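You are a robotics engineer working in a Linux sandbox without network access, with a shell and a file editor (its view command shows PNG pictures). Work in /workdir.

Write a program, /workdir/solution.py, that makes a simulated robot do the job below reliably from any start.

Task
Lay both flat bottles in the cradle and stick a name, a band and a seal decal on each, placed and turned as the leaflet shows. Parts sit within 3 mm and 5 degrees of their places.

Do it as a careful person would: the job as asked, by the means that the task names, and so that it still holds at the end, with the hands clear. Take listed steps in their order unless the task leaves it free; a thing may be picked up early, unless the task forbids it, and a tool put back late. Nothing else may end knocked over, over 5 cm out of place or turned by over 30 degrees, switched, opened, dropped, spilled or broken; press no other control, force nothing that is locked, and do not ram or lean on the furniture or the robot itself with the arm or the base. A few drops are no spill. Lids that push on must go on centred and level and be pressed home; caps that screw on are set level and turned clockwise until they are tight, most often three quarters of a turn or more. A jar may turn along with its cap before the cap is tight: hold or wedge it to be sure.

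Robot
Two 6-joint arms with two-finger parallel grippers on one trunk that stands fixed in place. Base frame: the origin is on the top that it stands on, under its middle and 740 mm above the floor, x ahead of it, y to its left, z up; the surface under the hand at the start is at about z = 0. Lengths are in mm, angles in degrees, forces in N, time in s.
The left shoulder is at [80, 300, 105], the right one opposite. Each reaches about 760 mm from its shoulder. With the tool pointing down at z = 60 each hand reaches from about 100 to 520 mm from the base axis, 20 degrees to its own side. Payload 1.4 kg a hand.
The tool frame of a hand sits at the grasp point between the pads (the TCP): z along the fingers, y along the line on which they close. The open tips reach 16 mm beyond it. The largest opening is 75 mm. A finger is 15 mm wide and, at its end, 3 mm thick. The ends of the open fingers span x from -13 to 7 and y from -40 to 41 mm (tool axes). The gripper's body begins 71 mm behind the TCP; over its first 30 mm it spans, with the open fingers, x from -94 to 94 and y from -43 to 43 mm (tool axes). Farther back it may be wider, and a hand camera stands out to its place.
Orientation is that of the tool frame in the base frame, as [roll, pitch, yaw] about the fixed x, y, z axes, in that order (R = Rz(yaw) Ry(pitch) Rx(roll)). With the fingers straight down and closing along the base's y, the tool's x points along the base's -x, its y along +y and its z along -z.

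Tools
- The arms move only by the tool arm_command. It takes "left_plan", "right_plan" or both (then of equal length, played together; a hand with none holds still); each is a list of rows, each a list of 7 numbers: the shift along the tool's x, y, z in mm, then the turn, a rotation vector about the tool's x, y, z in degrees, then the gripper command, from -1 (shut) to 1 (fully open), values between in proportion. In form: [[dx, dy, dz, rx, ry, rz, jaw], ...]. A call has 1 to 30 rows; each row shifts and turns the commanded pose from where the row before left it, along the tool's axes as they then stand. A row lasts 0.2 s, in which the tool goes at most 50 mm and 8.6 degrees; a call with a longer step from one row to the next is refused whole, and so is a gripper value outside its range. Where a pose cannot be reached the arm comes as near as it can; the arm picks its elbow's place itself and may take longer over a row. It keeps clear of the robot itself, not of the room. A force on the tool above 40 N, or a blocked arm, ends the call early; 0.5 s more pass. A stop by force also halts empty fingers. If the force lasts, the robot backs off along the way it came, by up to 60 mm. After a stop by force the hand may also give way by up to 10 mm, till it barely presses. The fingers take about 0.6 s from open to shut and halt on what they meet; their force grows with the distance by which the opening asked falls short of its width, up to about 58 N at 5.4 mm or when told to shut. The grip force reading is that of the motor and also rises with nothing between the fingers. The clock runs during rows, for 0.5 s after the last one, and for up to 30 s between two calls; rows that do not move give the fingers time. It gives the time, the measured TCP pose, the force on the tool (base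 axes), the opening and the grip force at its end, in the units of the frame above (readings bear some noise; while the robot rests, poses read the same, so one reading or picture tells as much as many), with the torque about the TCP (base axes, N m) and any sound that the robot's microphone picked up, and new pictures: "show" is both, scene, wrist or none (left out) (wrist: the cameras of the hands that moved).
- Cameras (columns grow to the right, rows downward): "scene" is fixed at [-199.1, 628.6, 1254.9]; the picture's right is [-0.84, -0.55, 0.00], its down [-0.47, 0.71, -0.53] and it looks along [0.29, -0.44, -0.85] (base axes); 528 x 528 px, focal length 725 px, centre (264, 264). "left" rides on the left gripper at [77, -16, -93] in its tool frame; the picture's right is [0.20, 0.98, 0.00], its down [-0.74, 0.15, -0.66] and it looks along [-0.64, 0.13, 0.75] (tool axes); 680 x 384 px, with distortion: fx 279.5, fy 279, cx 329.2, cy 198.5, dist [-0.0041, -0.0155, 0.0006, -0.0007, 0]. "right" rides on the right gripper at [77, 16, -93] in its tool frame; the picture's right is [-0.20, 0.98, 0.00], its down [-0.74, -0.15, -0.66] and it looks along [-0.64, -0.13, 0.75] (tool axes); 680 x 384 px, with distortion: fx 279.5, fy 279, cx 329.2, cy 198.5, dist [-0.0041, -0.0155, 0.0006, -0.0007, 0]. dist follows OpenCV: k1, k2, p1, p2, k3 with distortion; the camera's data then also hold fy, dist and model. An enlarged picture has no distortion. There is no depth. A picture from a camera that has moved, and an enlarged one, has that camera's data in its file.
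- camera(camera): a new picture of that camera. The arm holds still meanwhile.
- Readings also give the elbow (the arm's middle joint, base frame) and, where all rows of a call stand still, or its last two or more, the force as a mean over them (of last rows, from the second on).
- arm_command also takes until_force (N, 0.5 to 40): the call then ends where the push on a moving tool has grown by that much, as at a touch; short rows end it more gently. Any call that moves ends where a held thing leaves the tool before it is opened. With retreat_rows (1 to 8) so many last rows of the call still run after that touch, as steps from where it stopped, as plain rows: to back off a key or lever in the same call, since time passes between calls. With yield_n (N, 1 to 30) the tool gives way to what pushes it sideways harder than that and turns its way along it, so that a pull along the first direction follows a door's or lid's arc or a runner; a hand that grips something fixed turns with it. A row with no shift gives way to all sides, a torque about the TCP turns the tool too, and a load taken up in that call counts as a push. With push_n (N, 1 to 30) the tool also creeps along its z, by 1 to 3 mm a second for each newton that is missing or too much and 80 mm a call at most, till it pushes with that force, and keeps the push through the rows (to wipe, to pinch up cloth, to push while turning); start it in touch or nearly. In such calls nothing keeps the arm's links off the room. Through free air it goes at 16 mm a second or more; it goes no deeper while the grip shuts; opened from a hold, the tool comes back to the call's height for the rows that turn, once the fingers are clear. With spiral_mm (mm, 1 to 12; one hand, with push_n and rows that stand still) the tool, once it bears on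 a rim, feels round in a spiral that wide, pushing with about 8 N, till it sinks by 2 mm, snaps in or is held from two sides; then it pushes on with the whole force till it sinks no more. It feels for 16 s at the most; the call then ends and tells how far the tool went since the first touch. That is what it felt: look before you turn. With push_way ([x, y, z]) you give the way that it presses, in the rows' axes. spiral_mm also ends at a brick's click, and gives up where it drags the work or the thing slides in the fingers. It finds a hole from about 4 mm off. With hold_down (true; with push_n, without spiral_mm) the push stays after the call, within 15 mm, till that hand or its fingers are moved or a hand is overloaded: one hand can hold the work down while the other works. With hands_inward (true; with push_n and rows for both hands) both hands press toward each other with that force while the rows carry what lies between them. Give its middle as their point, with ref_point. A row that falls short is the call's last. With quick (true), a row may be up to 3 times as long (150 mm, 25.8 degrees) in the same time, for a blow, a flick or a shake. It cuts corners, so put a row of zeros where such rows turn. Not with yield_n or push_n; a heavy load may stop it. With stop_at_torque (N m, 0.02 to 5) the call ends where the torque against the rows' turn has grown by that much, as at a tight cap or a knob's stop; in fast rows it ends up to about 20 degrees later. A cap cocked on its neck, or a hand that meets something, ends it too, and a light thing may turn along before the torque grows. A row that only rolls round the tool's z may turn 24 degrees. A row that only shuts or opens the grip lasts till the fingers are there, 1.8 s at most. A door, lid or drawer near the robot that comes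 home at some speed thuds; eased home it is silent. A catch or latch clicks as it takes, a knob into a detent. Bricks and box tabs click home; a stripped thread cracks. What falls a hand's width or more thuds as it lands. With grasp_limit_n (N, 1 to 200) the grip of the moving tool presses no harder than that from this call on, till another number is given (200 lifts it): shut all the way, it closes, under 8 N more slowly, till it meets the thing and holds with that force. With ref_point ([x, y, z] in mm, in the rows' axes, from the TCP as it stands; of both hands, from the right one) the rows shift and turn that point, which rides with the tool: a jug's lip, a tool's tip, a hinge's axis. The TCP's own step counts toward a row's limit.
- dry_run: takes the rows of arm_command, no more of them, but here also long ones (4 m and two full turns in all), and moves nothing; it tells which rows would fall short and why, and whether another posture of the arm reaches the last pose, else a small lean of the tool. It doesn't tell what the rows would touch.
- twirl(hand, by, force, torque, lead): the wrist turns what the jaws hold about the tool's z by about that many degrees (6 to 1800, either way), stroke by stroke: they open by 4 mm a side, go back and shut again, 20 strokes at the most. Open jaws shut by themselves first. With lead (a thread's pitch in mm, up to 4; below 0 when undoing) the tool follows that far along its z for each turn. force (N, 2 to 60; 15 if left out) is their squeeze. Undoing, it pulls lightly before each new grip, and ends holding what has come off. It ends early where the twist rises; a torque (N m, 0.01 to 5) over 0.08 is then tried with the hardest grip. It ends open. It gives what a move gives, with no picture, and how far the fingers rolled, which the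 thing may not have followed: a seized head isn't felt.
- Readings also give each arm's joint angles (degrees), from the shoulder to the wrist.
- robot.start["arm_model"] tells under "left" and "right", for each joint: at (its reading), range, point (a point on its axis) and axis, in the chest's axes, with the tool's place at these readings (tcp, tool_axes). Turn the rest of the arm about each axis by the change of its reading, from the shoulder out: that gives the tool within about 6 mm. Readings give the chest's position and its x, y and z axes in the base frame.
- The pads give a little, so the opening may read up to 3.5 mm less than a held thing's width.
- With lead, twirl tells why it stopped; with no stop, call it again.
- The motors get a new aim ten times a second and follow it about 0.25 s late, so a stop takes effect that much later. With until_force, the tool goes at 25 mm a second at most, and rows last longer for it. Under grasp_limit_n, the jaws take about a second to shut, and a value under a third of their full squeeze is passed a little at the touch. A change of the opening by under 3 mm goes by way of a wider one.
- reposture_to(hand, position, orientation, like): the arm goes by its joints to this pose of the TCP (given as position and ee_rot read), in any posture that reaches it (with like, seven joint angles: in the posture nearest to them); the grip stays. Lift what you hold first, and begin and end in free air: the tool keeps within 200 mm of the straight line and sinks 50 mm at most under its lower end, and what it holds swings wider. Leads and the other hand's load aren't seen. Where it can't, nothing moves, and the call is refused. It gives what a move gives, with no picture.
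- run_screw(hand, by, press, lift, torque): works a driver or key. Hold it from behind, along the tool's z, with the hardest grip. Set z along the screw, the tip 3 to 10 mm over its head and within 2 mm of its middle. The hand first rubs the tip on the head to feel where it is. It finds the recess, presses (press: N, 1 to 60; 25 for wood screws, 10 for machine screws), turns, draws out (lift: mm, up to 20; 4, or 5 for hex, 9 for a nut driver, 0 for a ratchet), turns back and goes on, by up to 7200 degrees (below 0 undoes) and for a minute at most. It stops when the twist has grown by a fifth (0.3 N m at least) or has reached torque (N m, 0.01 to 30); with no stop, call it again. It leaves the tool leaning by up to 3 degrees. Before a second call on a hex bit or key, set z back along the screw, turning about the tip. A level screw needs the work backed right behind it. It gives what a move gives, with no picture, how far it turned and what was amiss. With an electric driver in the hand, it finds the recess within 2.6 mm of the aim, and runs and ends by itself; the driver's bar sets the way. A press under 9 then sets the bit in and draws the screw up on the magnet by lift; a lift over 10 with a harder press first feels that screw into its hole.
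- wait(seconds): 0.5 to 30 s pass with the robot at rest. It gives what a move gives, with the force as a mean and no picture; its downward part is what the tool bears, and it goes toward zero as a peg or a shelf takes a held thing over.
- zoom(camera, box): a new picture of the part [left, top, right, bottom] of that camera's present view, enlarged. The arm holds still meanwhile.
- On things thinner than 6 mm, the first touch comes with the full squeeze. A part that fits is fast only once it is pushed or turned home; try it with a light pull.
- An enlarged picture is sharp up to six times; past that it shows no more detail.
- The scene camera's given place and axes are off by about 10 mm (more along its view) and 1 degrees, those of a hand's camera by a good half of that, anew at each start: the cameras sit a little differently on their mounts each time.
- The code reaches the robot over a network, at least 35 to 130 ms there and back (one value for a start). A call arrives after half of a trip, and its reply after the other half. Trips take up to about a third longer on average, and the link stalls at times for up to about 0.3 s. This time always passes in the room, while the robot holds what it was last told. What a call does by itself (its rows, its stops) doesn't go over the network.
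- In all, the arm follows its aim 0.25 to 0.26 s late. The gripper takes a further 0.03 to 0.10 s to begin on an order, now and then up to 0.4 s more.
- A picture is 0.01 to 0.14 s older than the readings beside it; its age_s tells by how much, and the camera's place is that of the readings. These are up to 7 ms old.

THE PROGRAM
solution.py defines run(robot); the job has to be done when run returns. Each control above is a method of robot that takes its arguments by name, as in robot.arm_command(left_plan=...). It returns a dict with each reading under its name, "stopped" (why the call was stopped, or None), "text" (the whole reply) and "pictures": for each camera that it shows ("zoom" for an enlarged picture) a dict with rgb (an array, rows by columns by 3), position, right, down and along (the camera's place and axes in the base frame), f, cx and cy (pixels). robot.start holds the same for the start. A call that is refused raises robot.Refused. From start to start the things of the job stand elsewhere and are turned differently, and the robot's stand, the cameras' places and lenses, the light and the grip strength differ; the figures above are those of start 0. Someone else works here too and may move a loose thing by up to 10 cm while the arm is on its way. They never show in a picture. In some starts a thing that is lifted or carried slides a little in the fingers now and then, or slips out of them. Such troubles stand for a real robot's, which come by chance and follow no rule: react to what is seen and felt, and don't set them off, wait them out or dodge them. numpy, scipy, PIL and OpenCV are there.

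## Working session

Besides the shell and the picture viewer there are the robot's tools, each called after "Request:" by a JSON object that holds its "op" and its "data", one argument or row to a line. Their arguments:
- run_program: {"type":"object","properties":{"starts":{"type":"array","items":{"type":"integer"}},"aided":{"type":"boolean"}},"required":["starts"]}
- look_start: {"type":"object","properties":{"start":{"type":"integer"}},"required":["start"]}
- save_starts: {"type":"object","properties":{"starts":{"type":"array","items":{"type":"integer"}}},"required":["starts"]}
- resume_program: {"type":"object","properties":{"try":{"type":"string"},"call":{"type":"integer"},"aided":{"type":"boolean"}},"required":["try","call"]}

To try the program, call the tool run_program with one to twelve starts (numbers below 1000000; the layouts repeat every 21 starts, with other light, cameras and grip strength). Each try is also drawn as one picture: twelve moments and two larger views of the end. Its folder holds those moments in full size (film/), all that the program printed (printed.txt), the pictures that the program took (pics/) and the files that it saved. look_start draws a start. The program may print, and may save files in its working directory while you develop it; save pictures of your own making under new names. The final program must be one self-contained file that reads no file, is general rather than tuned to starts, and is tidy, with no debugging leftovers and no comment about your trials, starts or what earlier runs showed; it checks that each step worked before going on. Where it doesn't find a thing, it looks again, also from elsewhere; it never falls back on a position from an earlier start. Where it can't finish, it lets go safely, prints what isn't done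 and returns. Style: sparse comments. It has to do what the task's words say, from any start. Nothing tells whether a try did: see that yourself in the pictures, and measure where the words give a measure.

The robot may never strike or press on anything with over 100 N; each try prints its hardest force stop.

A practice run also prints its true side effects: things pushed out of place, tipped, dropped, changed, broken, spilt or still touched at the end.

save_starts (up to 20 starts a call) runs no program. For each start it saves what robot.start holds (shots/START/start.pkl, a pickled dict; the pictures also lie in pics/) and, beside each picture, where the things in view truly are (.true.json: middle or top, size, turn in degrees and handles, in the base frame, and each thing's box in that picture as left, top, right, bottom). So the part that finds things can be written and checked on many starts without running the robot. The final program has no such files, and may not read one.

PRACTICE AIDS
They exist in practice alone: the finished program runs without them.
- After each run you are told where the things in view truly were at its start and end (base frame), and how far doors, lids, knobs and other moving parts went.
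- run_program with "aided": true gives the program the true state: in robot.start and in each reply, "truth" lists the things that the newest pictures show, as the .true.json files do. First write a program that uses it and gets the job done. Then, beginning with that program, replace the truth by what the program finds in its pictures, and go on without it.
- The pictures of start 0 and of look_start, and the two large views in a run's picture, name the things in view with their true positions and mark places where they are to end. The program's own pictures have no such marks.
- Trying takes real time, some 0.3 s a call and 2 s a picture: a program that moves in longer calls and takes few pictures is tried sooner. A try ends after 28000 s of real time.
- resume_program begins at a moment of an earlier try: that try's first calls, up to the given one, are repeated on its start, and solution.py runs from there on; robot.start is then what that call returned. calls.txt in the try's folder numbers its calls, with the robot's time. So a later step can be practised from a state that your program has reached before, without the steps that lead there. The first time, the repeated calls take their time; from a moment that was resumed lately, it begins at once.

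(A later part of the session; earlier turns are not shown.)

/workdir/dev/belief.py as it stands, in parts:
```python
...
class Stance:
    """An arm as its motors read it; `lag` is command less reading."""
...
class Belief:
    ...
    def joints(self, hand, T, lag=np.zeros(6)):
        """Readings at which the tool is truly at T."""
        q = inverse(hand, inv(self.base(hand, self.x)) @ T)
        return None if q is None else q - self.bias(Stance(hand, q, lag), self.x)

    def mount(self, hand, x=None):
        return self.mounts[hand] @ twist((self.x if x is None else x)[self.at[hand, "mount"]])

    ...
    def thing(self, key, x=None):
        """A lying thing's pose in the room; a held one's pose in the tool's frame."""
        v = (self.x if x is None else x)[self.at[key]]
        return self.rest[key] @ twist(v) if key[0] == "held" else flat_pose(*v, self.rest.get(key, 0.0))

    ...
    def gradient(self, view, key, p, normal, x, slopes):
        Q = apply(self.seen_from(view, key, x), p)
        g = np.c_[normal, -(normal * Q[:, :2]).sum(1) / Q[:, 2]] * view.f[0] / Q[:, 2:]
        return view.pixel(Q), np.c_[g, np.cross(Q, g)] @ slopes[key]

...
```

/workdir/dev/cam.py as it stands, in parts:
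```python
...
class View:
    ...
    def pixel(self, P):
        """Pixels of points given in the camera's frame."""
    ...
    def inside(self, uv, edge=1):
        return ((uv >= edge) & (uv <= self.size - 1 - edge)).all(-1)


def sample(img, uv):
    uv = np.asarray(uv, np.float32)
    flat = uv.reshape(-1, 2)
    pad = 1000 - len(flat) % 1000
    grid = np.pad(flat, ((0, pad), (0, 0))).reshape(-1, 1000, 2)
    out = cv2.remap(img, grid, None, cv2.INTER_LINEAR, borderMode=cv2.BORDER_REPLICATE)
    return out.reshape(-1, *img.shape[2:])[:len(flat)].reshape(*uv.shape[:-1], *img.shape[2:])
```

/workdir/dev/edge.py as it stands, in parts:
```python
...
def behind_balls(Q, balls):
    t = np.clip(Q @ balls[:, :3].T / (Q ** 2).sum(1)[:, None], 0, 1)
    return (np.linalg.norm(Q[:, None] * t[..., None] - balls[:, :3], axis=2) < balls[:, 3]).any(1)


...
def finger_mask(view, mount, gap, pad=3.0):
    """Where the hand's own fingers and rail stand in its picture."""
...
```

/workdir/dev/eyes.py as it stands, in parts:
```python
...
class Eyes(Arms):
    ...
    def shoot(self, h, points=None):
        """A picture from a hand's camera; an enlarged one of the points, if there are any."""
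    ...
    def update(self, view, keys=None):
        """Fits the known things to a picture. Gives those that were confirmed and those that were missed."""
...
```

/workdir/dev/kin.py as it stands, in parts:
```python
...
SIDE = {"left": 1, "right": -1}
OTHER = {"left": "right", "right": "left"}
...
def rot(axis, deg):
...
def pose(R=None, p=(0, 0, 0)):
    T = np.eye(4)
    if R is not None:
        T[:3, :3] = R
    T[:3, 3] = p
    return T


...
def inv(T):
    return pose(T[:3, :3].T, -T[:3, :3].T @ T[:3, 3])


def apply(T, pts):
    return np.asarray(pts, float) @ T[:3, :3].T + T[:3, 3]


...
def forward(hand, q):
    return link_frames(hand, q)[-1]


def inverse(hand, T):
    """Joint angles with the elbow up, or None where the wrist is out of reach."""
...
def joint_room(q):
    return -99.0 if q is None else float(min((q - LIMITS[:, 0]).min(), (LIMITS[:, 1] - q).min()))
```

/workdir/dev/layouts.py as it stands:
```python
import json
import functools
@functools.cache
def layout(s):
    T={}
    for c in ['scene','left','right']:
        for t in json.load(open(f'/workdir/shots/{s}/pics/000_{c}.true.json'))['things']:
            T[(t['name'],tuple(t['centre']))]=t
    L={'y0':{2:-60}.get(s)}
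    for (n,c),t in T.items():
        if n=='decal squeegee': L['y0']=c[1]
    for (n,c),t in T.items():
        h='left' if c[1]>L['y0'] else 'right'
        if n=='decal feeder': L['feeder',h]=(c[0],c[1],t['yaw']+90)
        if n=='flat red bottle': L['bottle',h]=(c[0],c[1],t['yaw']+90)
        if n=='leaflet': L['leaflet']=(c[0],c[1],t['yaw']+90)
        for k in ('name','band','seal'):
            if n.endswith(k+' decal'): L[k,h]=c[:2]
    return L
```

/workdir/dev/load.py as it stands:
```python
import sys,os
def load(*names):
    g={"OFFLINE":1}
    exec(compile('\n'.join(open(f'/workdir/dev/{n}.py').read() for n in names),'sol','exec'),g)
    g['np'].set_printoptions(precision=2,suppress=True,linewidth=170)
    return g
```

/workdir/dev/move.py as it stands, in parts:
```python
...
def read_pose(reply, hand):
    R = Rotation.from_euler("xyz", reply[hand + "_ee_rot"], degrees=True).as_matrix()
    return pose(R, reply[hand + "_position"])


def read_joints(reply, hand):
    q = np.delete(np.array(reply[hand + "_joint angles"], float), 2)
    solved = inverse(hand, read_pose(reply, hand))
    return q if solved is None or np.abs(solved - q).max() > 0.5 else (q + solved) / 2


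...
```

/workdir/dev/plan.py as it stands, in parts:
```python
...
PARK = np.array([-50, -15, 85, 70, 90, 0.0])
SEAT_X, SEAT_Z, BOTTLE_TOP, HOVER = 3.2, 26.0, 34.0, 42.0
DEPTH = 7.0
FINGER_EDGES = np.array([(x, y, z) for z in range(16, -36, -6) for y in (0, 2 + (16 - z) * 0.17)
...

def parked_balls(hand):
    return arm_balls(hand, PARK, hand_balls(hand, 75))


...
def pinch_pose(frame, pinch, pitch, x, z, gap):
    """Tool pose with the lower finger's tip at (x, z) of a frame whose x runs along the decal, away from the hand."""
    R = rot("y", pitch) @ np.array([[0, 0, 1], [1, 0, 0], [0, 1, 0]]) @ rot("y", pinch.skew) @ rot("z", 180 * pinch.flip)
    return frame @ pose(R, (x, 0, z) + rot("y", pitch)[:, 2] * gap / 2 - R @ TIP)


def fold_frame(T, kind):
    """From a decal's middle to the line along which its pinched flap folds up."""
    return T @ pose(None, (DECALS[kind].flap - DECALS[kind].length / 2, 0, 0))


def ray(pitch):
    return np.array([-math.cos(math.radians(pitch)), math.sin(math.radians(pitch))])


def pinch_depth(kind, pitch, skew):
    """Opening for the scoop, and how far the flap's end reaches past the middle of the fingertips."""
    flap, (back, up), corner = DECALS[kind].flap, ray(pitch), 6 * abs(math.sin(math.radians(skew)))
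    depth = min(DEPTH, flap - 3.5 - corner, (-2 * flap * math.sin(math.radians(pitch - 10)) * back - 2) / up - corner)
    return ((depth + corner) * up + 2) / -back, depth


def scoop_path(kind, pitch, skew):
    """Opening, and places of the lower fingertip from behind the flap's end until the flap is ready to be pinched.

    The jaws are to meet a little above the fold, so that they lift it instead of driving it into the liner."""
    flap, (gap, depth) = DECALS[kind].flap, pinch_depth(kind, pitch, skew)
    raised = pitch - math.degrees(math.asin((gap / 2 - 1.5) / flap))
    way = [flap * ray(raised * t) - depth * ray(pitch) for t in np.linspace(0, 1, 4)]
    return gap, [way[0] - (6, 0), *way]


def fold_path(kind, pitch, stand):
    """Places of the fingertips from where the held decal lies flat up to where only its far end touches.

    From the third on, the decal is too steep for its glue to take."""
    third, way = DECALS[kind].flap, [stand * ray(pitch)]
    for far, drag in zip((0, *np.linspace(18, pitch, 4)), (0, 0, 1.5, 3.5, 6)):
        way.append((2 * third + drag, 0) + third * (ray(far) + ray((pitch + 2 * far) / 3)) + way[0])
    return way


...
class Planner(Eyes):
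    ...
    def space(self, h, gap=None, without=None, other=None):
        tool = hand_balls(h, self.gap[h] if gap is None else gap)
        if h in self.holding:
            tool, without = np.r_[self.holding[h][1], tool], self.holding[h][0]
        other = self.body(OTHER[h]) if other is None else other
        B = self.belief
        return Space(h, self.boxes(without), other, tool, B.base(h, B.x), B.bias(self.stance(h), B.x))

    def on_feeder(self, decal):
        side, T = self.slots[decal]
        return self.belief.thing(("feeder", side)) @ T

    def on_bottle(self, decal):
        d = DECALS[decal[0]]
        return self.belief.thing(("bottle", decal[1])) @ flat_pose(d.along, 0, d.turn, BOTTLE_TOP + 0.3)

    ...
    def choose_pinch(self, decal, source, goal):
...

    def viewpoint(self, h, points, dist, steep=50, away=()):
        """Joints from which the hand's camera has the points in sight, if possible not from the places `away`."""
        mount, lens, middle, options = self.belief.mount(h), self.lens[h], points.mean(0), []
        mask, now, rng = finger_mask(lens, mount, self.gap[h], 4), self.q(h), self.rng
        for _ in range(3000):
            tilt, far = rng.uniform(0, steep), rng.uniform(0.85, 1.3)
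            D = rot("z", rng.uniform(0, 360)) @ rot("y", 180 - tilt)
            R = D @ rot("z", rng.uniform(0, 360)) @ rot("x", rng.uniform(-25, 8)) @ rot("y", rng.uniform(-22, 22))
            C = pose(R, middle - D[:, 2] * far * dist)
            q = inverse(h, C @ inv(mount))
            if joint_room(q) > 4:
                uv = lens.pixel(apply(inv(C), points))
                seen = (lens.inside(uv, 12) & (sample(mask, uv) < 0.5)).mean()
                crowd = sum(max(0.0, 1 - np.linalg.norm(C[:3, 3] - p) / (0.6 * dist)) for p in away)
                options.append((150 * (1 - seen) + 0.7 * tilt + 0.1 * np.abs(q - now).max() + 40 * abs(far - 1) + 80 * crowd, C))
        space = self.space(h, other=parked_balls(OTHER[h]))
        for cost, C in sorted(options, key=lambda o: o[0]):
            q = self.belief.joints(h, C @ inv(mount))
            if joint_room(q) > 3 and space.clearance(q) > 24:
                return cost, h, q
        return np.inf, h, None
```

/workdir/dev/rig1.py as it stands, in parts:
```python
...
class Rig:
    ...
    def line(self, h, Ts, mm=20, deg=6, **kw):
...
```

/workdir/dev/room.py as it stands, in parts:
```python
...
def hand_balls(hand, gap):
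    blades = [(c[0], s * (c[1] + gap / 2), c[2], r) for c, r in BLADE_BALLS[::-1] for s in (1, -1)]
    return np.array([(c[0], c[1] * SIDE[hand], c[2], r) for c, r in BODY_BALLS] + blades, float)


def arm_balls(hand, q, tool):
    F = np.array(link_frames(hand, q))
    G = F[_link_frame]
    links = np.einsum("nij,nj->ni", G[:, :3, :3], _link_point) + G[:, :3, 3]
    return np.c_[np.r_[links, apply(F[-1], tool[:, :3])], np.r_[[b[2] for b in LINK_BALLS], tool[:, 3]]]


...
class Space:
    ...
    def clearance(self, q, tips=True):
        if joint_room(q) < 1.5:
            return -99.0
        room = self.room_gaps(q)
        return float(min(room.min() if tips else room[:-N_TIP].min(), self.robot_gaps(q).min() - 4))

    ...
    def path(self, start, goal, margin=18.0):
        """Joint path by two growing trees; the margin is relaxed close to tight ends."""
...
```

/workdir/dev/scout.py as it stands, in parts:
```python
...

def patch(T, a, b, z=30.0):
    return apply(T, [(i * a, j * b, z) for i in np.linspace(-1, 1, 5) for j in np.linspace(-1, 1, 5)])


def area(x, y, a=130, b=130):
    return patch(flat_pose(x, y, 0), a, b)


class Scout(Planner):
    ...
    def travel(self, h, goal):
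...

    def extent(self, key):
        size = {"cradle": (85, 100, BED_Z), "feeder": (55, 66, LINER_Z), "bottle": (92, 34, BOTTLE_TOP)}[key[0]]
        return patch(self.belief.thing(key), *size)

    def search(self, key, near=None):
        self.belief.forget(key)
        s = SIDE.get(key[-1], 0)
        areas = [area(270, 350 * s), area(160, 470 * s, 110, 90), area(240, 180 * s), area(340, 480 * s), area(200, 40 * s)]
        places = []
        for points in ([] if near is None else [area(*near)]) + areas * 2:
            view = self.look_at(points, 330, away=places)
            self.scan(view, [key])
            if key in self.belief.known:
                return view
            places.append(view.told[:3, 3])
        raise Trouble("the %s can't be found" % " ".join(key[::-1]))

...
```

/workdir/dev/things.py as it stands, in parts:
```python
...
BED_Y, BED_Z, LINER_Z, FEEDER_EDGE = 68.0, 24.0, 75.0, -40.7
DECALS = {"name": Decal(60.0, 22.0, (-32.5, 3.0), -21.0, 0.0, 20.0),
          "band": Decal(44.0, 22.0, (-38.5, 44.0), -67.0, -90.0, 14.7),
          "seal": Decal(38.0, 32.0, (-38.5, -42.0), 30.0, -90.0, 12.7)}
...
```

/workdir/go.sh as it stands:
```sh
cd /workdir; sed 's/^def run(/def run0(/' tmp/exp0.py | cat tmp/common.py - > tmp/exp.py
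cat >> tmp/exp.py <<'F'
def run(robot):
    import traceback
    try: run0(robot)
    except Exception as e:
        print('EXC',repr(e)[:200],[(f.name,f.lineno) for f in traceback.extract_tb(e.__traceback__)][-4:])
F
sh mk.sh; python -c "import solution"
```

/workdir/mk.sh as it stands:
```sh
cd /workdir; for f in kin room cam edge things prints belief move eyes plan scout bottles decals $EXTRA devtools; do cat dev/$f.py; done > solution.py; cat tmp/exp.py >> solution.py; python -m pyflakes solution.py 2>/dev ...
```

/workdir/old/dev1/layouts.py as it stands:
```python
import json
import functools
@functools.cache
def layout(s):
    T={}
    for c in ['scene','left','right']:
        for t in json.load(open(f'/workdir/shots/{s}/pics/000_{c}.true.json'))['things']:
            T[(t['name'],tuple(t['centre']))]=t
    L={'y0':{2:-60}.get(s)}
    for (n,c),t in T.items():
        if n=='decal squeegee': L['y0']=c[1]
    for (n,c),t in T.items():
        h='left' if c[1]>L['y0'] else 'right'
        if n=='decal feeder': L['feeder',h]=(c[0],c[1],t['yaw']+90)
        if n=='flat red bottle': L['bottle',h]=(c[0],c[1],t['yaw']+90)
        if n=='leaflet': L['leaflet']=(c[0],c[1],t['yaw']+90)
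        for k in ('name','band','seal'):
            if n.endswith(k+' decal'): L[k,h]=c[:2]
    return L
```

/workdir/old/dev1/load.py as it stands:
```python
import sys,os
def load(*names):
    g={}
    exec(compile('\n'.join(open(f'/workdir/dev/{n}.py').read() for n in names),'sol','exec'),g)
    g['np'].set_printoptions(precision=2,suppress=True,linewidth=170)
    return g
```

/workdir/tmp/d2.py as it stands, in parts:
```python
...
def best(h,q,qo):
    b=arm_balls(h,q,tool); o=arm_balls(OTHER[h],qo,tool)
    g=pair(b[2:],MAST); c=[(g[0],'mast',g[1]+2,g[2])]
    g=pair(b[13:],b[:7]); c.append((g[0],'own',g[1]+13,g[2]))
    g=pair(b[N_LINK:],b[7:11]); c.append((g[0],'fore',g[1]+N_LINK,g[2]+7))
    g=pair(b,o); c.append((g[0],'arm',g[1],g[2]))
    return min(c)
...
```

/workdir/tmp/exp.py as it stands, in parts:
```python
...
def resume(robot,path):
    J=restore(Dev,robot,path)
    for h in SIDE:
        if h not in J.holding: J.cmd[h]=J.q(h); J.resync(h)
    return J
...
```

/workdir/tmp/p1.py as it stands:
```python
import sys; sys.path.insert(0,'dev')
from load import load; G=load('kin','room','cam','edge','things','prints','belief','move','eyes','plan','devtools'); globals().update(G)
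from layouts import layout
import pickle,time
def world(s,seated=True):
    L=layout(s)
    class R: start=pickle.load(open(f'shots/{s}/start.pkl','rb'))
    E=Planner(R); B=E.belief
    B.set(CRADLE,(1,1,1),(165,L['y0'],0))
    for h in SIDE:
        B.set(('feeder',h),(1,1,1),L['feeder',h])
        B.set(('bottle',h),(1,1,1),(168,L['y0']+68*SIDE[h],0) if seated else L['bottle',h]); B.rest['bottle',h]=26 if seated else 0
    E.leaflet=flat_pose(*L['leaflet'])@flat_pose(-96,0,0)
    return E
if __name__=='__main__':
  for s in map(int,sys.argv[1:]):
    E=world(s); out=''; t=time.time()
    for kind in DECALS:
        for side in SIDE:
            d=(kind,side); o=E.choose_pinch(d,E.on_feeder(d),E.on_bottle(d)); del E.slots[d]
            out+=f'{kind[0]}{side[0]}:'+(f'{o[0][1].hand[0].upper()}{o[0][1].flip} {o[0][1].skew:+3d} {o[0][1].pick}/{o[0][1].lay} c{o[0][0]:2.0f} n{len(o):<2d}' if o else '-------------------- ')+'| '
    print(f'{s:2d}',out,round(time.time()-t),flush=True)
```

View /workdir/tmp/a.png

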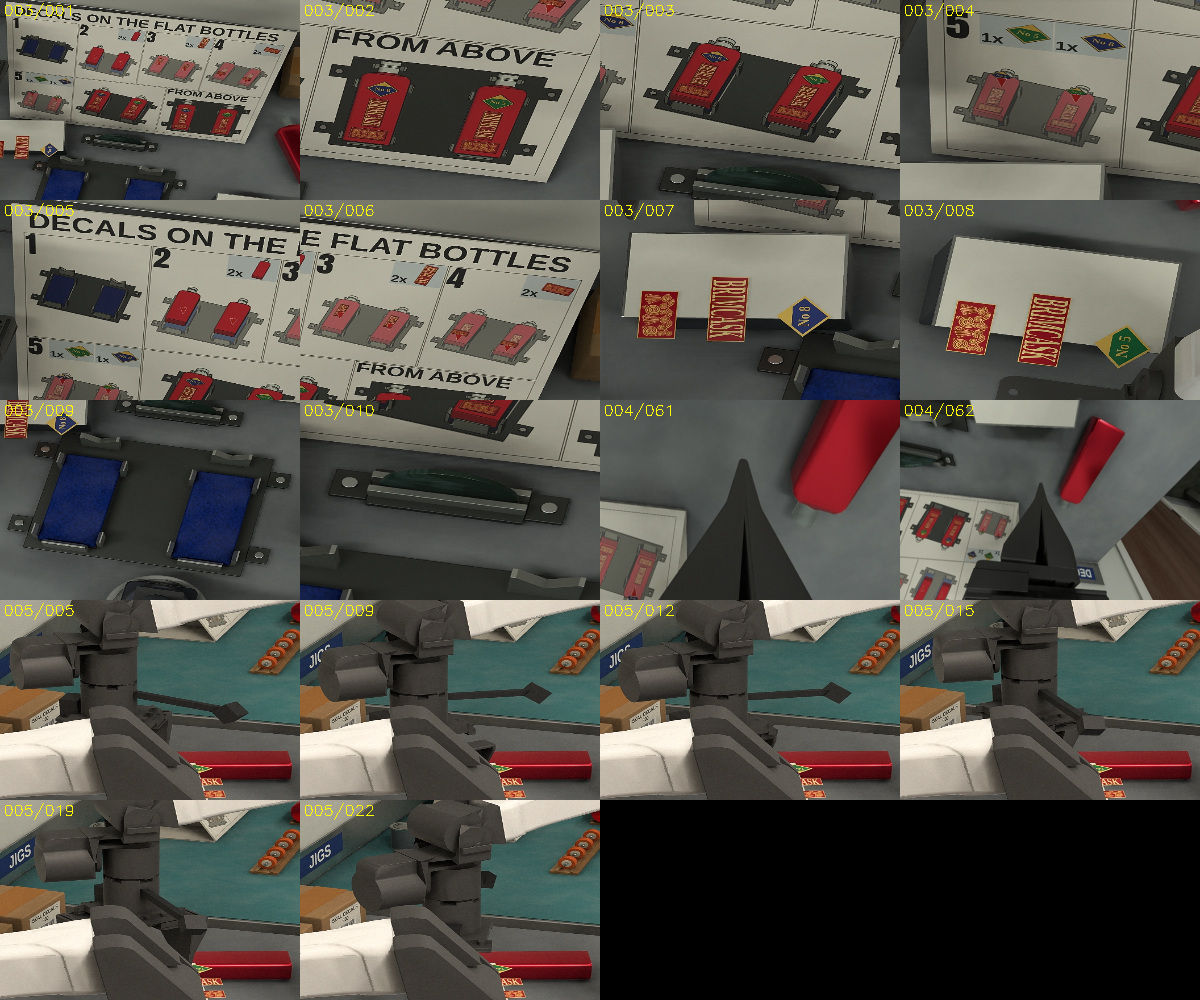

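```bash
cd /workdir && grep CHECK runs/054_start4/log.txt; tail -3 runs/054_start4/calls.txt | cut -c1-200; cat > tmp/exp0.py <<'E'
def run(robot):
    J=resume(robot,'/workdir/runs/054_start4/sealright.pkl')
    L=J.leaflet@pose(rot('y',27))
    print(J.leaflet)
    pts=apply(L,[(0,y,z) for y in (-205,-140,-70) for z in (10,60,115)])
    h='right'; n=-L[:3,0]; best=None
    rng=np.random.default_rng(0); sp=J.space(h,other=parked_balls('left')); mount=J.belief.mount(h); lens=J.lens[h]
    mask=finger_mask(lens,mount,J.gap[h],4)
    for _ in range(20000):
        d=n+rng.normal(size=3)*0.25; d/=np.linalg.norm(d); z=-d; x=np.cross(rng.normal(size=3),z); x/=np.linalg.norm(x)
        C=pose(np.c_[x,np.cross(z,x),z]@rot('x',rng.uniform(-25,0)),pts.mean(0)+d*rng.uniform(170,260))
        q=inverse(h,C@inv(mount))
        if joint_room(q)>4:
            uv=lens.pixel(apply(inv(C),pts))
            if (lens.inside(uv,12)&(sample(mask,uv)<0.5)).all() and (best is None or d@n>best[0]) and sp.clearance(q)>25: best=d@n,q
    print(best)
    J.travel(h,best[1]); v=J.shoot(h); cv2.imwrite('wide.png',v.rgb[...,::-1])
    v=J.shoot(h,pts); cv2.imwrite('panel.png',v.rgb[...,::-1])
    for k,ys in enumerate(((-135,-75),(-200,-140))):
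        v=J.shoot(h,apply(L,[(0,y,z) for y in ys for z in (15,100)])); cv2.imwrite('panel%d.png'%k,v.rgb[...,::-1])
E
sh go.sh
```

```text
227 CHECKPOINT nameleft 227 t 344.4
328 CHECKPOINT nameright 328 t 496.1
386 CHECKPOINT bandleft 386 t 579.3
483 CHECKPOINT bandright 483 t 713.5
567 CHECKPOINT sealleft 567 t 831.8
646 CHECKPOINT sealright 646 t 951.8
669 976.1 s camera
670 976.3 s zoom
671 980.3 s arm_command
```

Request:
{"op": "resume_program", "data": {
  "try": "054_start4",
  "call": 646,
  "aided": true
}}

```text
start 4: the program ran to its end; ended at 962 s after 7 calls; force stops 0; side effects: none; picture: runs/055_start4/film.png
truly, at the start (base frame, mm): flat red bottle middle [314.0, 345.0, 17.0], turned -78.0 degrees; band decal middle [194.0, 223.0, 75.0], turned -4.0 degrees; name decal middle [197.0, 182.0, 75.0], turned -94.0 degrees; blue seal decal middle [187.0, 138.0, 75.0], turned -4.0 degrees; flat red bottle middle [270.0, -455.0, 17.0], turned -71.0 degrees; band decal middle [266.0, -183.0, 75.0], turned -7.0 degrees; name decal middle [267.0, -225.0, 75.0], turned -97.0 degrees; green seal decal middle [255.0, -269.0, 75.0], turned -7.0 degrees; decal feeder middle [299.0, -232.0, 38.0], turned -97.0 degrees; name decal carton middle [560.0, -390.0, 35.0], turned -87.0 degrees; decal feeder middle [229.0, 176.0, 38.0], turned -94.0 degrees; leaflet middle [512.0, -58.0, 133.0], turned -87.0 degrees; decal squeegee middle [315.0, -60.0, 30.0], turned -90.0 degrees; seal decal carton middle [550.0, -565.0, 35.0], turned -95.0 degrees
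truly, at the end (base frame, mm): flat red bottle middle [168.0, 9.0, 43.0], turned -90.0 degrees; name decal middle [149.0, 9.0, 60.0], turned -90.0 degrees; blue seal decal middle [198.0, 7.0, 60.0], turned -90.0 degrees; flat red bottle middle [168.0, -127.0, 43.0], turned -90.0 degrees; band decal middle [103.0, -126.0, 60.0], turned -90.0 degrees; name decal middle [149.0, -128.0, 60.0], turned -90.0 degrees; green seal decal middle [199.0, -128.0, 60.0], turned -90.0 degrees; decal feeder middle [299.0, -232.0, 38.0], turned -97.0 degrees; decal squeegee middle [315.0, -60.0, 30.0], turned -90.0 degrees; leaflet middle [512.0, -58.0, 133.0], turned -87.0 degrees; name decal carton middle [560.0, -390.0, 35.0], turned -87.0 degrees; decal feeder middle [229.0, 176.0, 38.0], turned -94.0 degrees; seal decal carton middle [550.0, -565.0, 35.0], turned -95.0 degrees
[[  1.    -0.05   0.   417.  ]
 [  0.05   1.     0.   -57.  ]
 [  0.     0.     1.     0.  ]
 [  0.     0.     0.     1.  ]]
(np.float64(0.9995491999265069), array([ 33.93,  -3.7 , 114.77,  40.32, 117.04,  -5.39]))
```

```bash
cd /workdir/runs/055_start4 && python - <<'E'
import cv2,numpy as np
ims=[cv2.imread(f) for f in ('wide.png','panel.png','panel0.png','panel1.png')]
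print([i.shape for i in ims])
ims=[cv2.resize(i,(680,384)) for i in ims]
cv2.imwrite('/workdir/tmp/a.png',np.vstack([np.hstack(ims[:2]),np.hstack(ims[2:])]))
E
```

```text
[(384, 680, 3), (385, 680, 3), (385, 680, 3), (385, 680, 3)]
```

View /workdir/tmp/a.png

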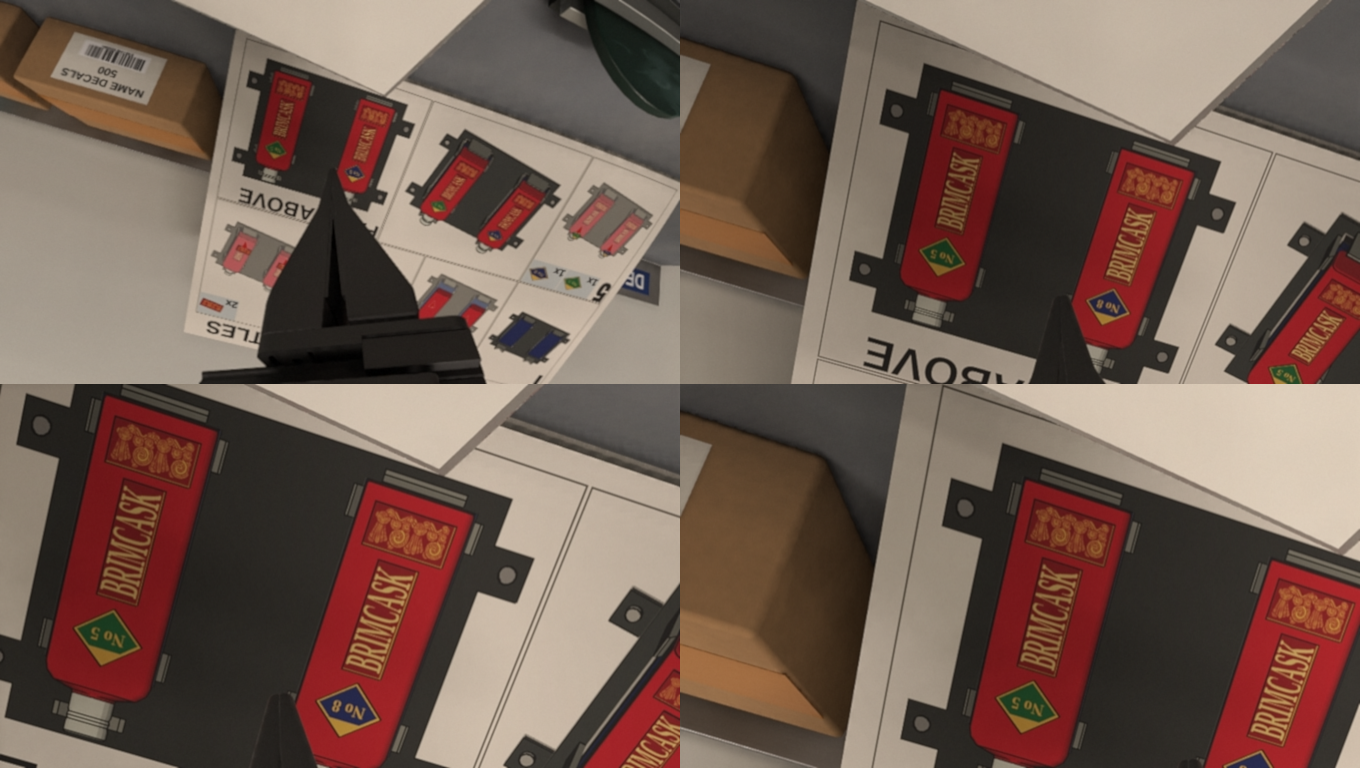

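```bash
cd /workdir && cat > tmp/lf.py <<'E'
import cv2,numpy as np,sys
sys.path.insert(0,'dev')
from load import load; G=load('kin','room','cam','edge','things'); globals().update(G)
im=cv2.imread('runs/055_start4/panel0.png').astype(np.float32)
gold=cv2.GaussianBlur(np.minimum(im[...,2],im[...,1])-im[...,0],(0,0),0.6)
# approximate pixels (picture is upside down): plane coords x along bottle, y left
px=np.array([(117,32),(201,55),(190,103),(106,80),(124,96),(166,108),(140,221),(97,209),(375,117),(461,141),(446,184),(362,160),(376,177),(418,189),(386,292),(343,280)],float)
def corners(p):
    out=[]
    for y in (-68,68):
        for x,a,b in ((p[0],11,22),(-21,30,11)): out+=[(x-a,y-b),(x-a,y+b),(x+a,y+b),(x+a,y-b)]
    return np.array(out,float)
H=cv2.findHomography(corners([-67]),px)[0]
S=6
def rect(H,img):
    x,y=np.meshgrid(np.arange(-100,95,1/S),np.arange(-110,110,1/S)); uv=cv2.perspectiveTransform(np.dstack([x,y]),H).astype(np.float32)
    return cv2.remap(img,uv,None,cv2.INTER_CUBIC)
def border(v):
    out=[]
    for y in (-68,68):
        for x,a,b,dia in ((v[0],11,22,0),(-21,30,11,0),(v[1],16,19,1)):
            a-=v[2]*(1.3 if dia else 1); b-=v[2]*(1.55 if dia else 1)
            c=np.array([(a,0),(0,b),(-a,0),(0,-b)] if dia else [(a,b),(-a,b),(-a,-b),(a,-b)])+(x,y)
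            for i in range(4): out+=[c[i]+(c[(i+1)%4]-c[i])*t for t in np.linspace(0.1,0.9,14)]
    return np.array(out)
from scipy.optimize import minimize
ref=np.array([(-80,-90),(-80,90),(45,90),(45,-90)],np.float32); p0=cv2.perspectiveTransform(ref[None],H)[0]
from scipy.ndimage import map_coordinates
def cost(v,g):
    H=cv2.getPerspectiveTransform(ref,(p0+v[3:].reshape(4,2)).astype(np.float32)); uv=cv2.perspectiveTransform(border(v)[None],H)[0]
    return -map_coordinates(g,uv.T[::-1],order=1).mean()
v=np.r_[-67,30,0.5,np.zeros(8)]
for s in (1.5,0.8,0.1):
    g=cv2.GaussianBlur(gold,(0,0),s); v=minimize(lambda w:cost(np.r_[w[:2],0.5,w[3:]],g),v,method='Powell').x; v[2]=0.5; print(v.round(2),cost(v,g))
H=cv2.getPerspectiveTransform(ref,(p0+v[3:].reshape(4,2)).astype(np.float32))
R=rect(H,im); red=R[...,2]-0.5*(R[...,0]+R[...,1])
for y in (-68,68):
    r=int((y+110)*S); pr=red[r-40:r+40].mean(0); d=np.gradient(cv2.GaussianBlur(pr[None],(0,0),1.5)[0])
    print('base',np.argmax(d[:int(19*S)])/S-100,'shoulder',(np.argmin(d[int(152*S):int(170*S)]))/S+52)
    for x in (-82,12):
        c=int((x+100)*S); pr=red[:,c-6:c+6].mean(1); d=np.gradient(cv2.GaussianBlur(pr[None],(0,0),1.5)[0]); a=int((y+110-36)*S); b=int((y+110+24)*S)
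        print('  sides',np.argmax(d[a:a+12*S])/S-36,np.argmin(d[b:b+12*S])/S+24)
R=np.clip(R*1.3,0,255).astype(np.uint8)
for x in (-87,61.8,87): cv2.line(R,(int((x+100)*S),0),(int((x+100)*S),2000),(255,255,0))
for p in border(v): cv2.circle(R,(int((p[0]+100)*S),int((p[1]+110)*S)),1,(0,255,0),-1)
cv2.imwrite('tmp/a.png',cv2.resize(R,None,fx=0.8,fy=0.8,interpolation=cv2.INTER_AREA))
E
python tmp/lf.py
```

```text
[-63.83  31.99   0.5    0.48  26.3  -11.81  23.21  -0.58  -2.16  -4.01  -3.79] -21.588017
[-64.14  32.08   0.5    0.02  26.57 -11.52  23.54  -0.56  -2.25  -4.02  -3.95] -24.178358
[-64.31  32.16   0.5    0.5   26.99 -11.53  24.01  -0.62  -2.37  -4.12  -4.16] -25.678799
base -91.33333333333333 shoulder 65.5
  sides -32.333333333333336 26.333333333333332
  sides -29.166666666666668 28.5
base -90.83333333333333 shoulder 69.83333333333333
  sides -29.166666666666668 28.833333333333332
  sides -28.5 28.5
```

View /workdir/tmp/a.png

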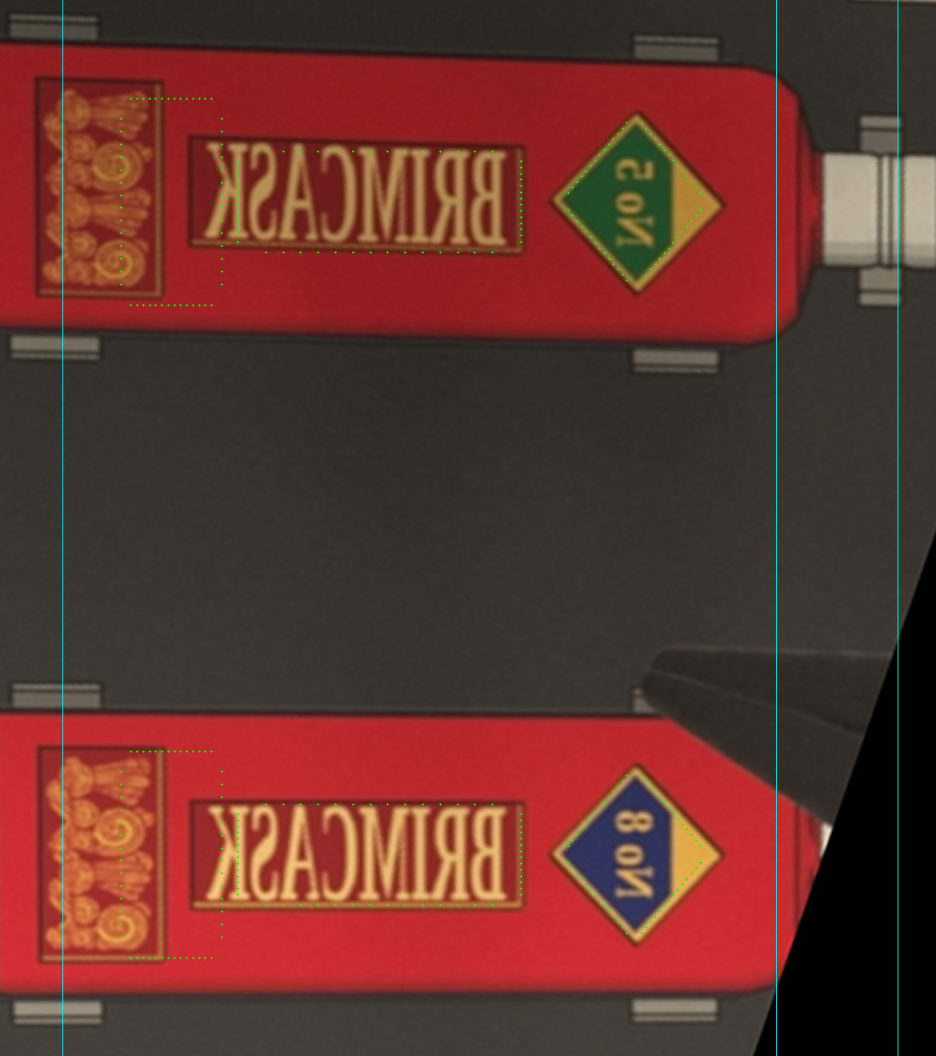

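```bash
cd /workdir && python - <<'E'
s=open('tmp/lf.py').read()
s=s.replace("gold=cv2.GaussianBlur(np.minimum(im[...,2],im[...,1])-im[...,0],(0,0),0.6)","r=im[...,2]; gold=np.minimum(cv2.morphologyEx(r,cv2.MORPH_BLACKHAT,np.ones((5,5),np.uint8)),45)")
s=s.replace("np.r_[w[:2],0.5,w[3:]]","np.r_[w[:2],0,w[3:]]").replace("v[2]=0.5","v[2]=0").replace("for s in (1.5,0.8,0.1)","for s in (1.2,0.8,0.4)").replace("method='Powell'","method='L-BFGS-B',options=dict(eps=0.05)")
s=s.replace("print('base'","rr=R[r-40:r+40,:,2].mean(0); print('dark base',np.argmin(rr[int(9*S):int(16*S)])/S-91); print('base'")
open('tmp/lf.py','w').write(s)
E
python tmp/lf.py
```

```text
[-67.09  29.69   0.     0.52  -0.55  -2.73   1.7   -3.14   4.77  -5.3    4.03] -17.338627
[-67.09  29.69   0.     0.52  -0.55  -2.73   1.7   -3.14   4.77  -5.3    4.03] -21.044424
[-67.09  29.7    0.     0.4   -0.64  -2.74   1.58  -3.06   4.68  -5.23   4.  ] -26.261385
dark base -87.66666666666667
base -86.0 shoulder 63.666666666666664
  sides -29.0 28.166666666666668
  sides -28.5 28.5
dark base -87.66666666666667
base -86.0 shoulder 63.5
  sides -28.833333333333332 28.333333333333332
  sides -28.666666666666668 28.333333333333332
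```

View /workdir/tmp/a.png

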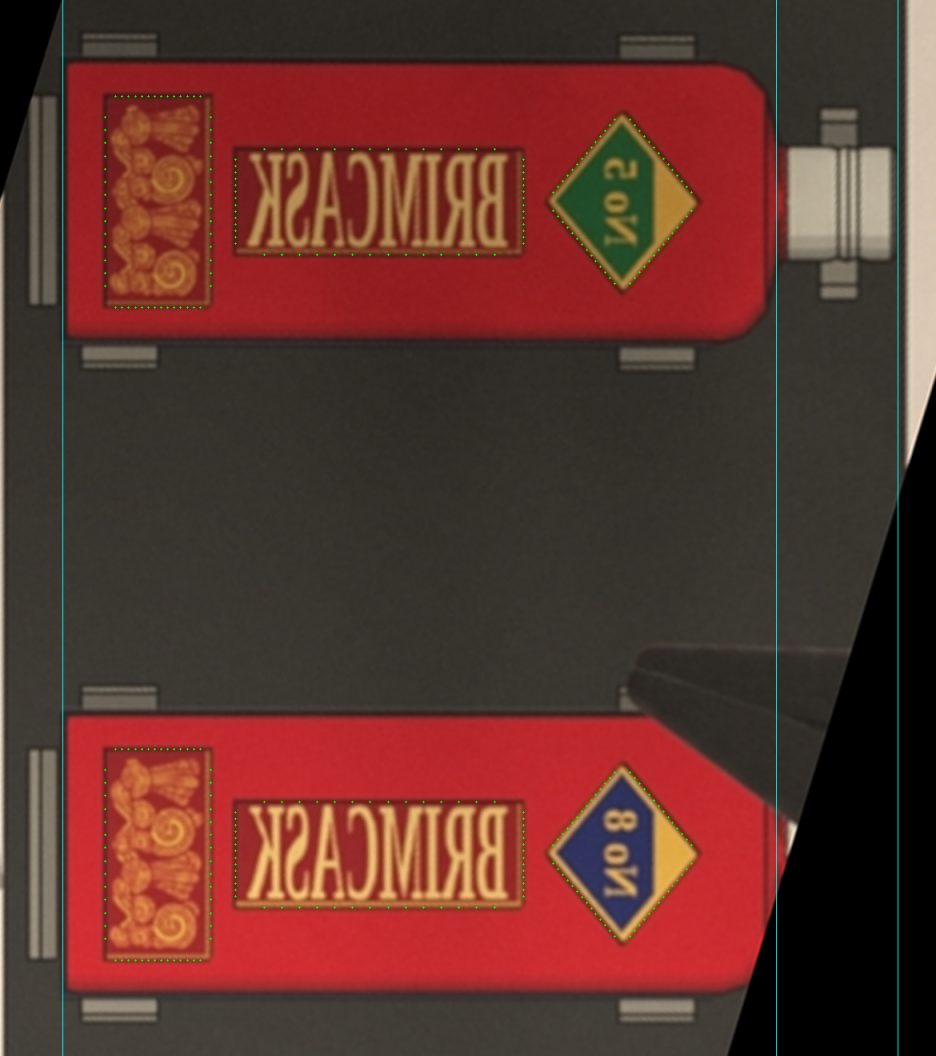

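```bash
cd /workdir && grep -h -r "would meet\|fall short\|in reach" runs/*/printed.txt runs/*/log.txt | sed 's/[0-9.-]\+/N/g' | sort | uniq -c | sort -rn | head -12 | cut -c1-420; grep -h "stopped" runs/0[345]*/log.txt | cut -c1-200 | head
```

```text
      5 None every row is in reach None
      4 left hand out of reach, approached as far as the arm can: row N (row N: the arm would meet the robot's body; short by N
      4 left hand out of reach, approached as far as the arm can: row N (row N: the arm would meet the robot's body; short by
      4 N N: the arm would meet the other arm; short by N mm and N degrees; no clear posture reaches the last pose from here; it does with the tool turned by [N, N, N] degrees about the base axes) N
      3 N : the arm would meet the robot's body; short by N mm and N degrees; no clear posture reaches the last pose from here; it does with the tool turned by [N, N, N] degrees about the base axes) N
      3 N  the arm would meet the robot's body; short by N mm and N degrees; no clear posture reaches the last pose from here; it does with the tool turned by [N, N, N] degrees about the base axes) N
      2 left hand out of reach, approached as far as the arm can: row N (row N: the arm would meet the robot's body; short by 
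      2 N  N: the arm would meet the other arm; short by N mm and N degrees; no clear posture reaches the last pose from here; it does with the tool turned by [N, N, N] degrees about the base axes) N
      1 {'stopped': None, 'text': "left hand would fall short: row N, N, N (row N: the arm would meet the robot's body; short by N mm and N degrees; no clear posture reaches the last pose from here)", 'left hand would fall short': "row N, N, N (row N: the arm would meet the robot's body; short by N mm and N degrees; no clear posture reaches the last pose from here)", 'pictures': {}}
      1 N t hand would fall short: row N, N, N, N, N, N, N, N, N, N, N (row N: the arm would meet the robot's body; short by N mm and N degrees; no clear posture reaches the last pose from here) N
      1 N right hand would fall short: row N, N (row N: the arm would meet the robot's body; short by N mm and N degrees; no clear posture reaches the last pose from here) N
      1 N left hand would fall short: row N, N, N (row N: the arm would meet the robot's body; short by N mm and N degrees; no clear posture reaches the last pose from here) N
92 stopped: stopped in row 7 (right hand): the held thing left the tool; the commanded pose is now the measured one
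355 stopped: t: 533.8
358 stopped: t: 538.1
360 stopped: t: 541.6
361 stopped: t: 542.5
363 stopped: t: 546.2
364 stopped: t: 547.0
366 stopped: t: 550.7
367 stopped: t: 551.6
369 stopped: t: 555.8
```

```bash
cd /workdir && cp dev/plan.py old/plan_054.py && cp dev/decals.py old/decals_054.py && python - <<'E'
s=open('dev/plan.py').read()
s=s.replace("DEPTH = 7.0","DEPTH, BITE = 7.0, 13.5")
a=s.index("def scoop_path"); b=s.index("def fold_path")
s=s[:a]+'''def scoop_path(kind, pitch, skew):
    """Openings, and places of the lower fingertip from behind the flap's end until the flap is ready to be pinched.

    The jaws shut in bites, each from the last place, since one long stroke would shove the decal along. They meet
    a little above the fold, so that they lift it instead of driving it into the liner."""
    flap, (gap, depth) = DECALS[kind].flap, pinch_depth(kind, pitch, skew)
    gaps = np.linspace(gap, 0, math.ceil(gap / BITE) + 1)
    raised = pitch - math.degrees(math.asin((gaps[-2] / 2 - 1.5) / flap))
    way = [flap * ray(raised * t) - depth * ray(pitch) for t in np.linspace(0, 1, 5)]
    return gaps, [way[0] - (6, 0), *way]


'''+s[b:]
a=s.index("    def viewpoint")
s=s[:a]+'''    def viewpoint(self, h, points, dist, steep=50, away=(), busy=()):
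        """Joints from which the hand's camera has the points in sight, if possible not from the places `away`.

        The other arm is parked or else `busy`, filling these sets of balls in turn; the picture is due at the first."""
        mount, lens, middle, options = self.belief.mount(h), self.lens[h], points.mean(0), []
        mask, now, rng = finger_mask(lens, mount, self.gap[h], 4), self.q(h), self.rng
        for _ in range(6000 if busy else 3000):
            tilt, far = rng.uniform(0, steep), rng.uniform(0.85, 1.5 if busy else 1.3)
            D = rot("z", rng.uniform(0, 360)) @ rot("y", 180 - tilt)
            R = D @ rot("z", rng.uniform(0, 360)) @ rot("x", rng.uniform(-25, 8)) @ rot("y", rng.uniform(-22, 22))
            C = pose(R, middle - D[:, 2] * far * dist)
            q = inverse(h, C @ inv(mount))
            if joint_room(q) > 4:
                uv = lens.pixel(apply(inv(C), points))
                seen = lens.inside(uv, 12) & (sample(mask, uv) < 0.5)
                if busy:
                    seen &= ~behind_balls(points - C[:3, 3], busy[0] - (*C[:3, 3], 0))
                crowd = sum(max(0.0, 1 - np.linalg.norm(C[:3, 3] - p) / (0.6 * dist)) for p in away)
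                effort = 0.7 * tilt + 0.1 * np.abs(q - now).max() + 40 * abs(far - 1) + 80 * crowd
                options.append(((400 if busy else 150) * (1 - seen.mean()) + effort, C))
        space = self.space(h, other=np.concatenate(busy) + (0, 0, 0, 22) if busy else parked_balls(OTHER[h]))
        for cost, C in sorted(options, key=lambda o: o[0]):
            q = self.belief.joints(h, C @ inv(mount))
            if joint_room(q) > 3 and space.clearance(q) > 24:
                return cost, h, q
        return np.inf, h, None

    def lookout(self, decal, h, poses):
        """Joints from which the free hand sees the bottle and the decal's far part while hand h lays it."""
        d, tool = DECALS[decal[0]], hand_balls(h, 6)
        busy = [arm_balls(h, self.belief.joints(h, T), tool) for T in poses]
        part = patch(self.on_bottle(decal) @ pose(None, (d.flap / 2 + 4, 0, 0)), d.flap - 4, 11, 0)
        return self.viewpoint(OTHER[h], np.r_[part, part, self.extent(("bottle", decal[1]))], 200, 55, busy=busy)

    def extent(self, key):
        size = {"cradle": (85, 100, BED_Z), "feeder": (55, 66, LINER_Z), "bottle": (92, 34, BOTTLE_TOP)}[key[0]]
        return patch(self.belief.thing(key), *size)
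'''
s=s.replace('''def parked_balls''','''def patch(T, a, b, z=30.0):
    return apply(T, [(i * a, j * b, z) for i in np.linspace(-1, 1, 5) for j in np.linspace(-1, 1, 5)])


def parked_balls''')
open('dev/plan.py','w').write(s)
s=open('dev/scout.py').read()
a=s.index("def patch"); b=s.index("def area"); s=s[:a]+s[b:]
a=s.index("    def extent"); b=s.index("    def search"); s=s[:a]+s[b:]
open('dev/scout.py','w').write(s)
E
cat > tmp/p3.py <<'E'
import sys; sys.path.insert(0,'tmp')
from p1 import *
for s in map(int,sys.argv[1:]):
    E=world(s)
    for h in SIDE:
        E.reply=dict(E.reply); T=forward(h,PARK); E.reply[h+'_joint angles']=np.insert(PARK,2,0); E.reply[h+'_position']=T[:3,3]; E.reply[h+'_ee_rot']=Rotation.from_matrix(T[:3,:3]).as_euler('xyz',degrees=True); E.cmd[h]=PARK; E.gap[h]=0
    for kind in DECALS:
        for side in SIDE:
            d=(kind,side); o=E.choose_pinch(d,E.on_feeder(d),E.on_bottle(d))
            if not o: continue
            P=o[0][1]; arc=fold_path(kind,P.lay,DECALS[kind].flap-7); F=fold_frame(E.on_bottle(d),kind)
            poses=[pinch_pose(F,P,P.lay,*t,0) for t in (arc[0],arc[-1]+(0,22),(-DECALS[kind].flap-6,25))]
            t=time.time(); c,h,q=E.lookout(d,P.hand,poses)
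            if q is None: print(s,d,'none'); continue
            C=E.belief.tool(Stance(h,q))@E.belief.mount(h); v=apply(inv(E.on_bottle(d)),C[:3,3])
            busy=arm_balls(P.hand,E.belief.joints(P.hand,poses[0]),hand_balls(P.hand,6)); D=DECALS[kind]
            part=patch(E.on_bottle(d)@pose(None,(D.flap/2+4,0,0)),D.flap-4,11,0); ex=E.extent(('bottle',side))
            print(s,d,P.hand,P.flip,P.skew,P.lay,'cost',round(c),'cam',v.round(),'tilt',round(math.degrees(math.atan2(math.hypot(*v[:2]),v[2]))),[round(1-behind_balls(p-C[:3,3],busy-(*C[:3,3],0)).mean(),2) for p in (part,ex)],round(time.time()-t,1))
E
python tmp/p3.py 0 1 18 > tmp/t1.txt & python tmp/p3.py 6 16 15 > tmp/t2.txt; wait; cat tmp/t1.txt tmp/t2.txt
```

```text
0 ('name', 'left') right 1 0 65 cost 51 cam [130. -13. 162.] tilt 39 [np.float64(1.0), np.float64(0.92)] 0.7
0 ('name', 'right') right 1 0 65 cost 59 cam [129.  54. 177.] tilt 38 [np.float64(1.0), np.float64(0.92)] 0.5
0 ('band', 'left') left 0 0 50 cost 26 cam [ 15.  44. 202.] tilt 13 [np.float64(1.0), np.float64(1.0)] 0.9
0 ('band', 'right') right 1 0 85 cost 85 cam [ 14. 199. 194.] tilt 46 [np.float64(1.0), np.float64(0.84)] 0.9
0 ('seal', 'left') left 0 0 50 cost 29 cam [ 50.  33. 207.] tilt 16 [np.float64(1.0), np.float64(1.0)] 1.0
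0 ('seal', 'right') right 0 30 70 cost 109 cam [ 18. 141. 240.] tilt 31 [np.float64(1.0), np.float64(0.76)] 1.0
1 ('name', 'left') right 1 0 55 cost 44 cam [ 69.  59. 218.] tilt 23 [np.float64(1.0), np.float64(0.88)] 1.2
1 ('name', 'right') right 1 0 65 cost 52 cam [149.  -5. 145.] tilt 46 [np.float64(1.0), np.float64(0.96)] 1.1
1 ('band', 'left') left 0 0 50 cost 25 cam [ 22.  54. 239.] tilt 14 [np.float64(1.0), np.float64(1.0)] 1.0
1 ('band', 'right') left 0 -15 50 cost 20 cam [ 67.  23. 190.] tilt 20 [np.float64(1.0), np.float64(1.0)] 1.1
1 ('seal', 'left') left 0 0 80 cost 50 cam [154.  80. 221.] tilt 38 [np.float64(1.0), np.float64(1.0)] 1.0
1 ('seal', 'right') right 0 30 70 cost 206 cam [-160.   60.  211.] tilt 39 [np.float64(0.64), np.float64(0.56)] 1.4
18 ('name', 'left') left 0 0 65 cost 57 cam [105. -42. 158.] tilt 36 [np.float64(1.0), np.float64(0.92)] 0.9
18 ('name', 'right') right 1 0 65 cost 51 cam [139.  23. 196.] tilt 36 [np.float64(1.0), np.float64(0.92)] 1.1
18 ('band', 'left') left 0 0 60 cost 28 cam [ 15.  61. 217.] tilt 16 [np.float64(1.0), np.float64(0.96)] 1.0
18 ('band', 'right') right 1 0 85 cost 79 cam [ 14. 199. 194.] tilt 46 [np.float64(1.0), np.float64(0.88)] 1.1
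18 ('seal', 'left') left 0 15 65 cost 34 cam [116.  19. 176.] tilt 34 [np.float64(1.0), np.float64(1.0)] 1.0
18 ('seal', 'right') right 0 30 75 cost 248 cam [-162.   43.  238.] tilt 35 [np.float64(0.56), np.float64(0.52)] 1.6
6 ('name', 'left') left 0 0 65 cost 57 cam [105. -42. 158.] tilt 36 [np.float64(1.0), np.float64(0.92)] 0.8
6 ('name', 'right') right 1 0 65 cost 51 cam [139.  23. 196.] tilt 36 [np.float64(1.0), np.float64(0.92)] 0.9
6 ('band', 'left') left 1 0 55 cost 26 cam [ 62.   1. 211.] tilt 16 [np.float64(1.0), np.float64(1.0)] 1.0
6 ('band', 'right') left 0 -15 50 cost 23 cam [ 67.  23. 190.] tilt 20 [np.float64(1.0), np.float64(1.0)] 1.1
6 ('seal', 'left') left 1 0 50 cost 26 cam [ 48.   3. 212.] tilt 13 [np.float64(1.0), np.float64(1.0)] 1.0
6 ('seal', 'right') right 1 0 85 cost 142 cam [-160. -161.  161.] tilt 55 [np.float64(0.8), np.float64(0.88)] 1.3
16 ('name', 'left') left 0 0 65 cost 57 cam [105. -42. 158.] tilt 36 [np.float64(1.0), np.float64(0.92)] 0.9
16 ('name', 'right') left 0 0 60 cost 47 cam [140. -78. 184.] tilt 41 [np.float64(1.0), np.float64(0.96)] 1.0
16 ('band', 'left') left 1 0 55 cost 26 cam [ 62.   1. 211.] tilt 16 [np.float64(1.0), np.float64(1.0)] 0.9
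16 ('band', 'right') left 0 -15 50 cost 23 cam [ 67.  23. 190.] tilt 20 [np.float64(1.0), np.float64(1.0)] 1.1
16 ('seal', 'left') left 1 0 50 cost 26 cam [ 48.   3. 212.] tilt 13 [np.float64(1.0), np.float64(1.0)] 0.9
16 ('seal', 'right') left 0 0 45 cost 23 cam [ 61.   0. 221.] tilt 16 [np.float64(1.0), np.float64(1.0)] 1.1
15 ('name', 'left') right 1 0 65 cost 51 cam [130. -13. 162.] tilt 39 [np.float64(1.0), np.float64(0.92)] 1.0
15 ('name', 'right') right 1 0 65 cost 64 cam [ 71. 133. 195.] tilt 38 [np.float64(1.0), np.float64(0.88)] 1.0
15 ('band', 'left') right 1 0 85 cost 161 cam [ -1. 187. 196.] tilt 44 [np.float64(0.76), np.float64(0.8)] 1.3
15 ('band', 'right') left 0 -15 50 cost 18 cam [ 67.  23. 190.] tilt 20 [np.float64(1.0), np.float64(1.0)] 0.8
15 ('seal', 'left') left 0 0 50 cost 29 cam [ 50.  33. 207.] tilt 16 [np.float64(1.0), np.float64(1.0)] 1.0
15 ('seal', 'right') right 0 30 70 cost 109 cam [ 18. 141. 240.] tilt 31 [np.float64(1.0), np.float64(0.76)] 1.2
```

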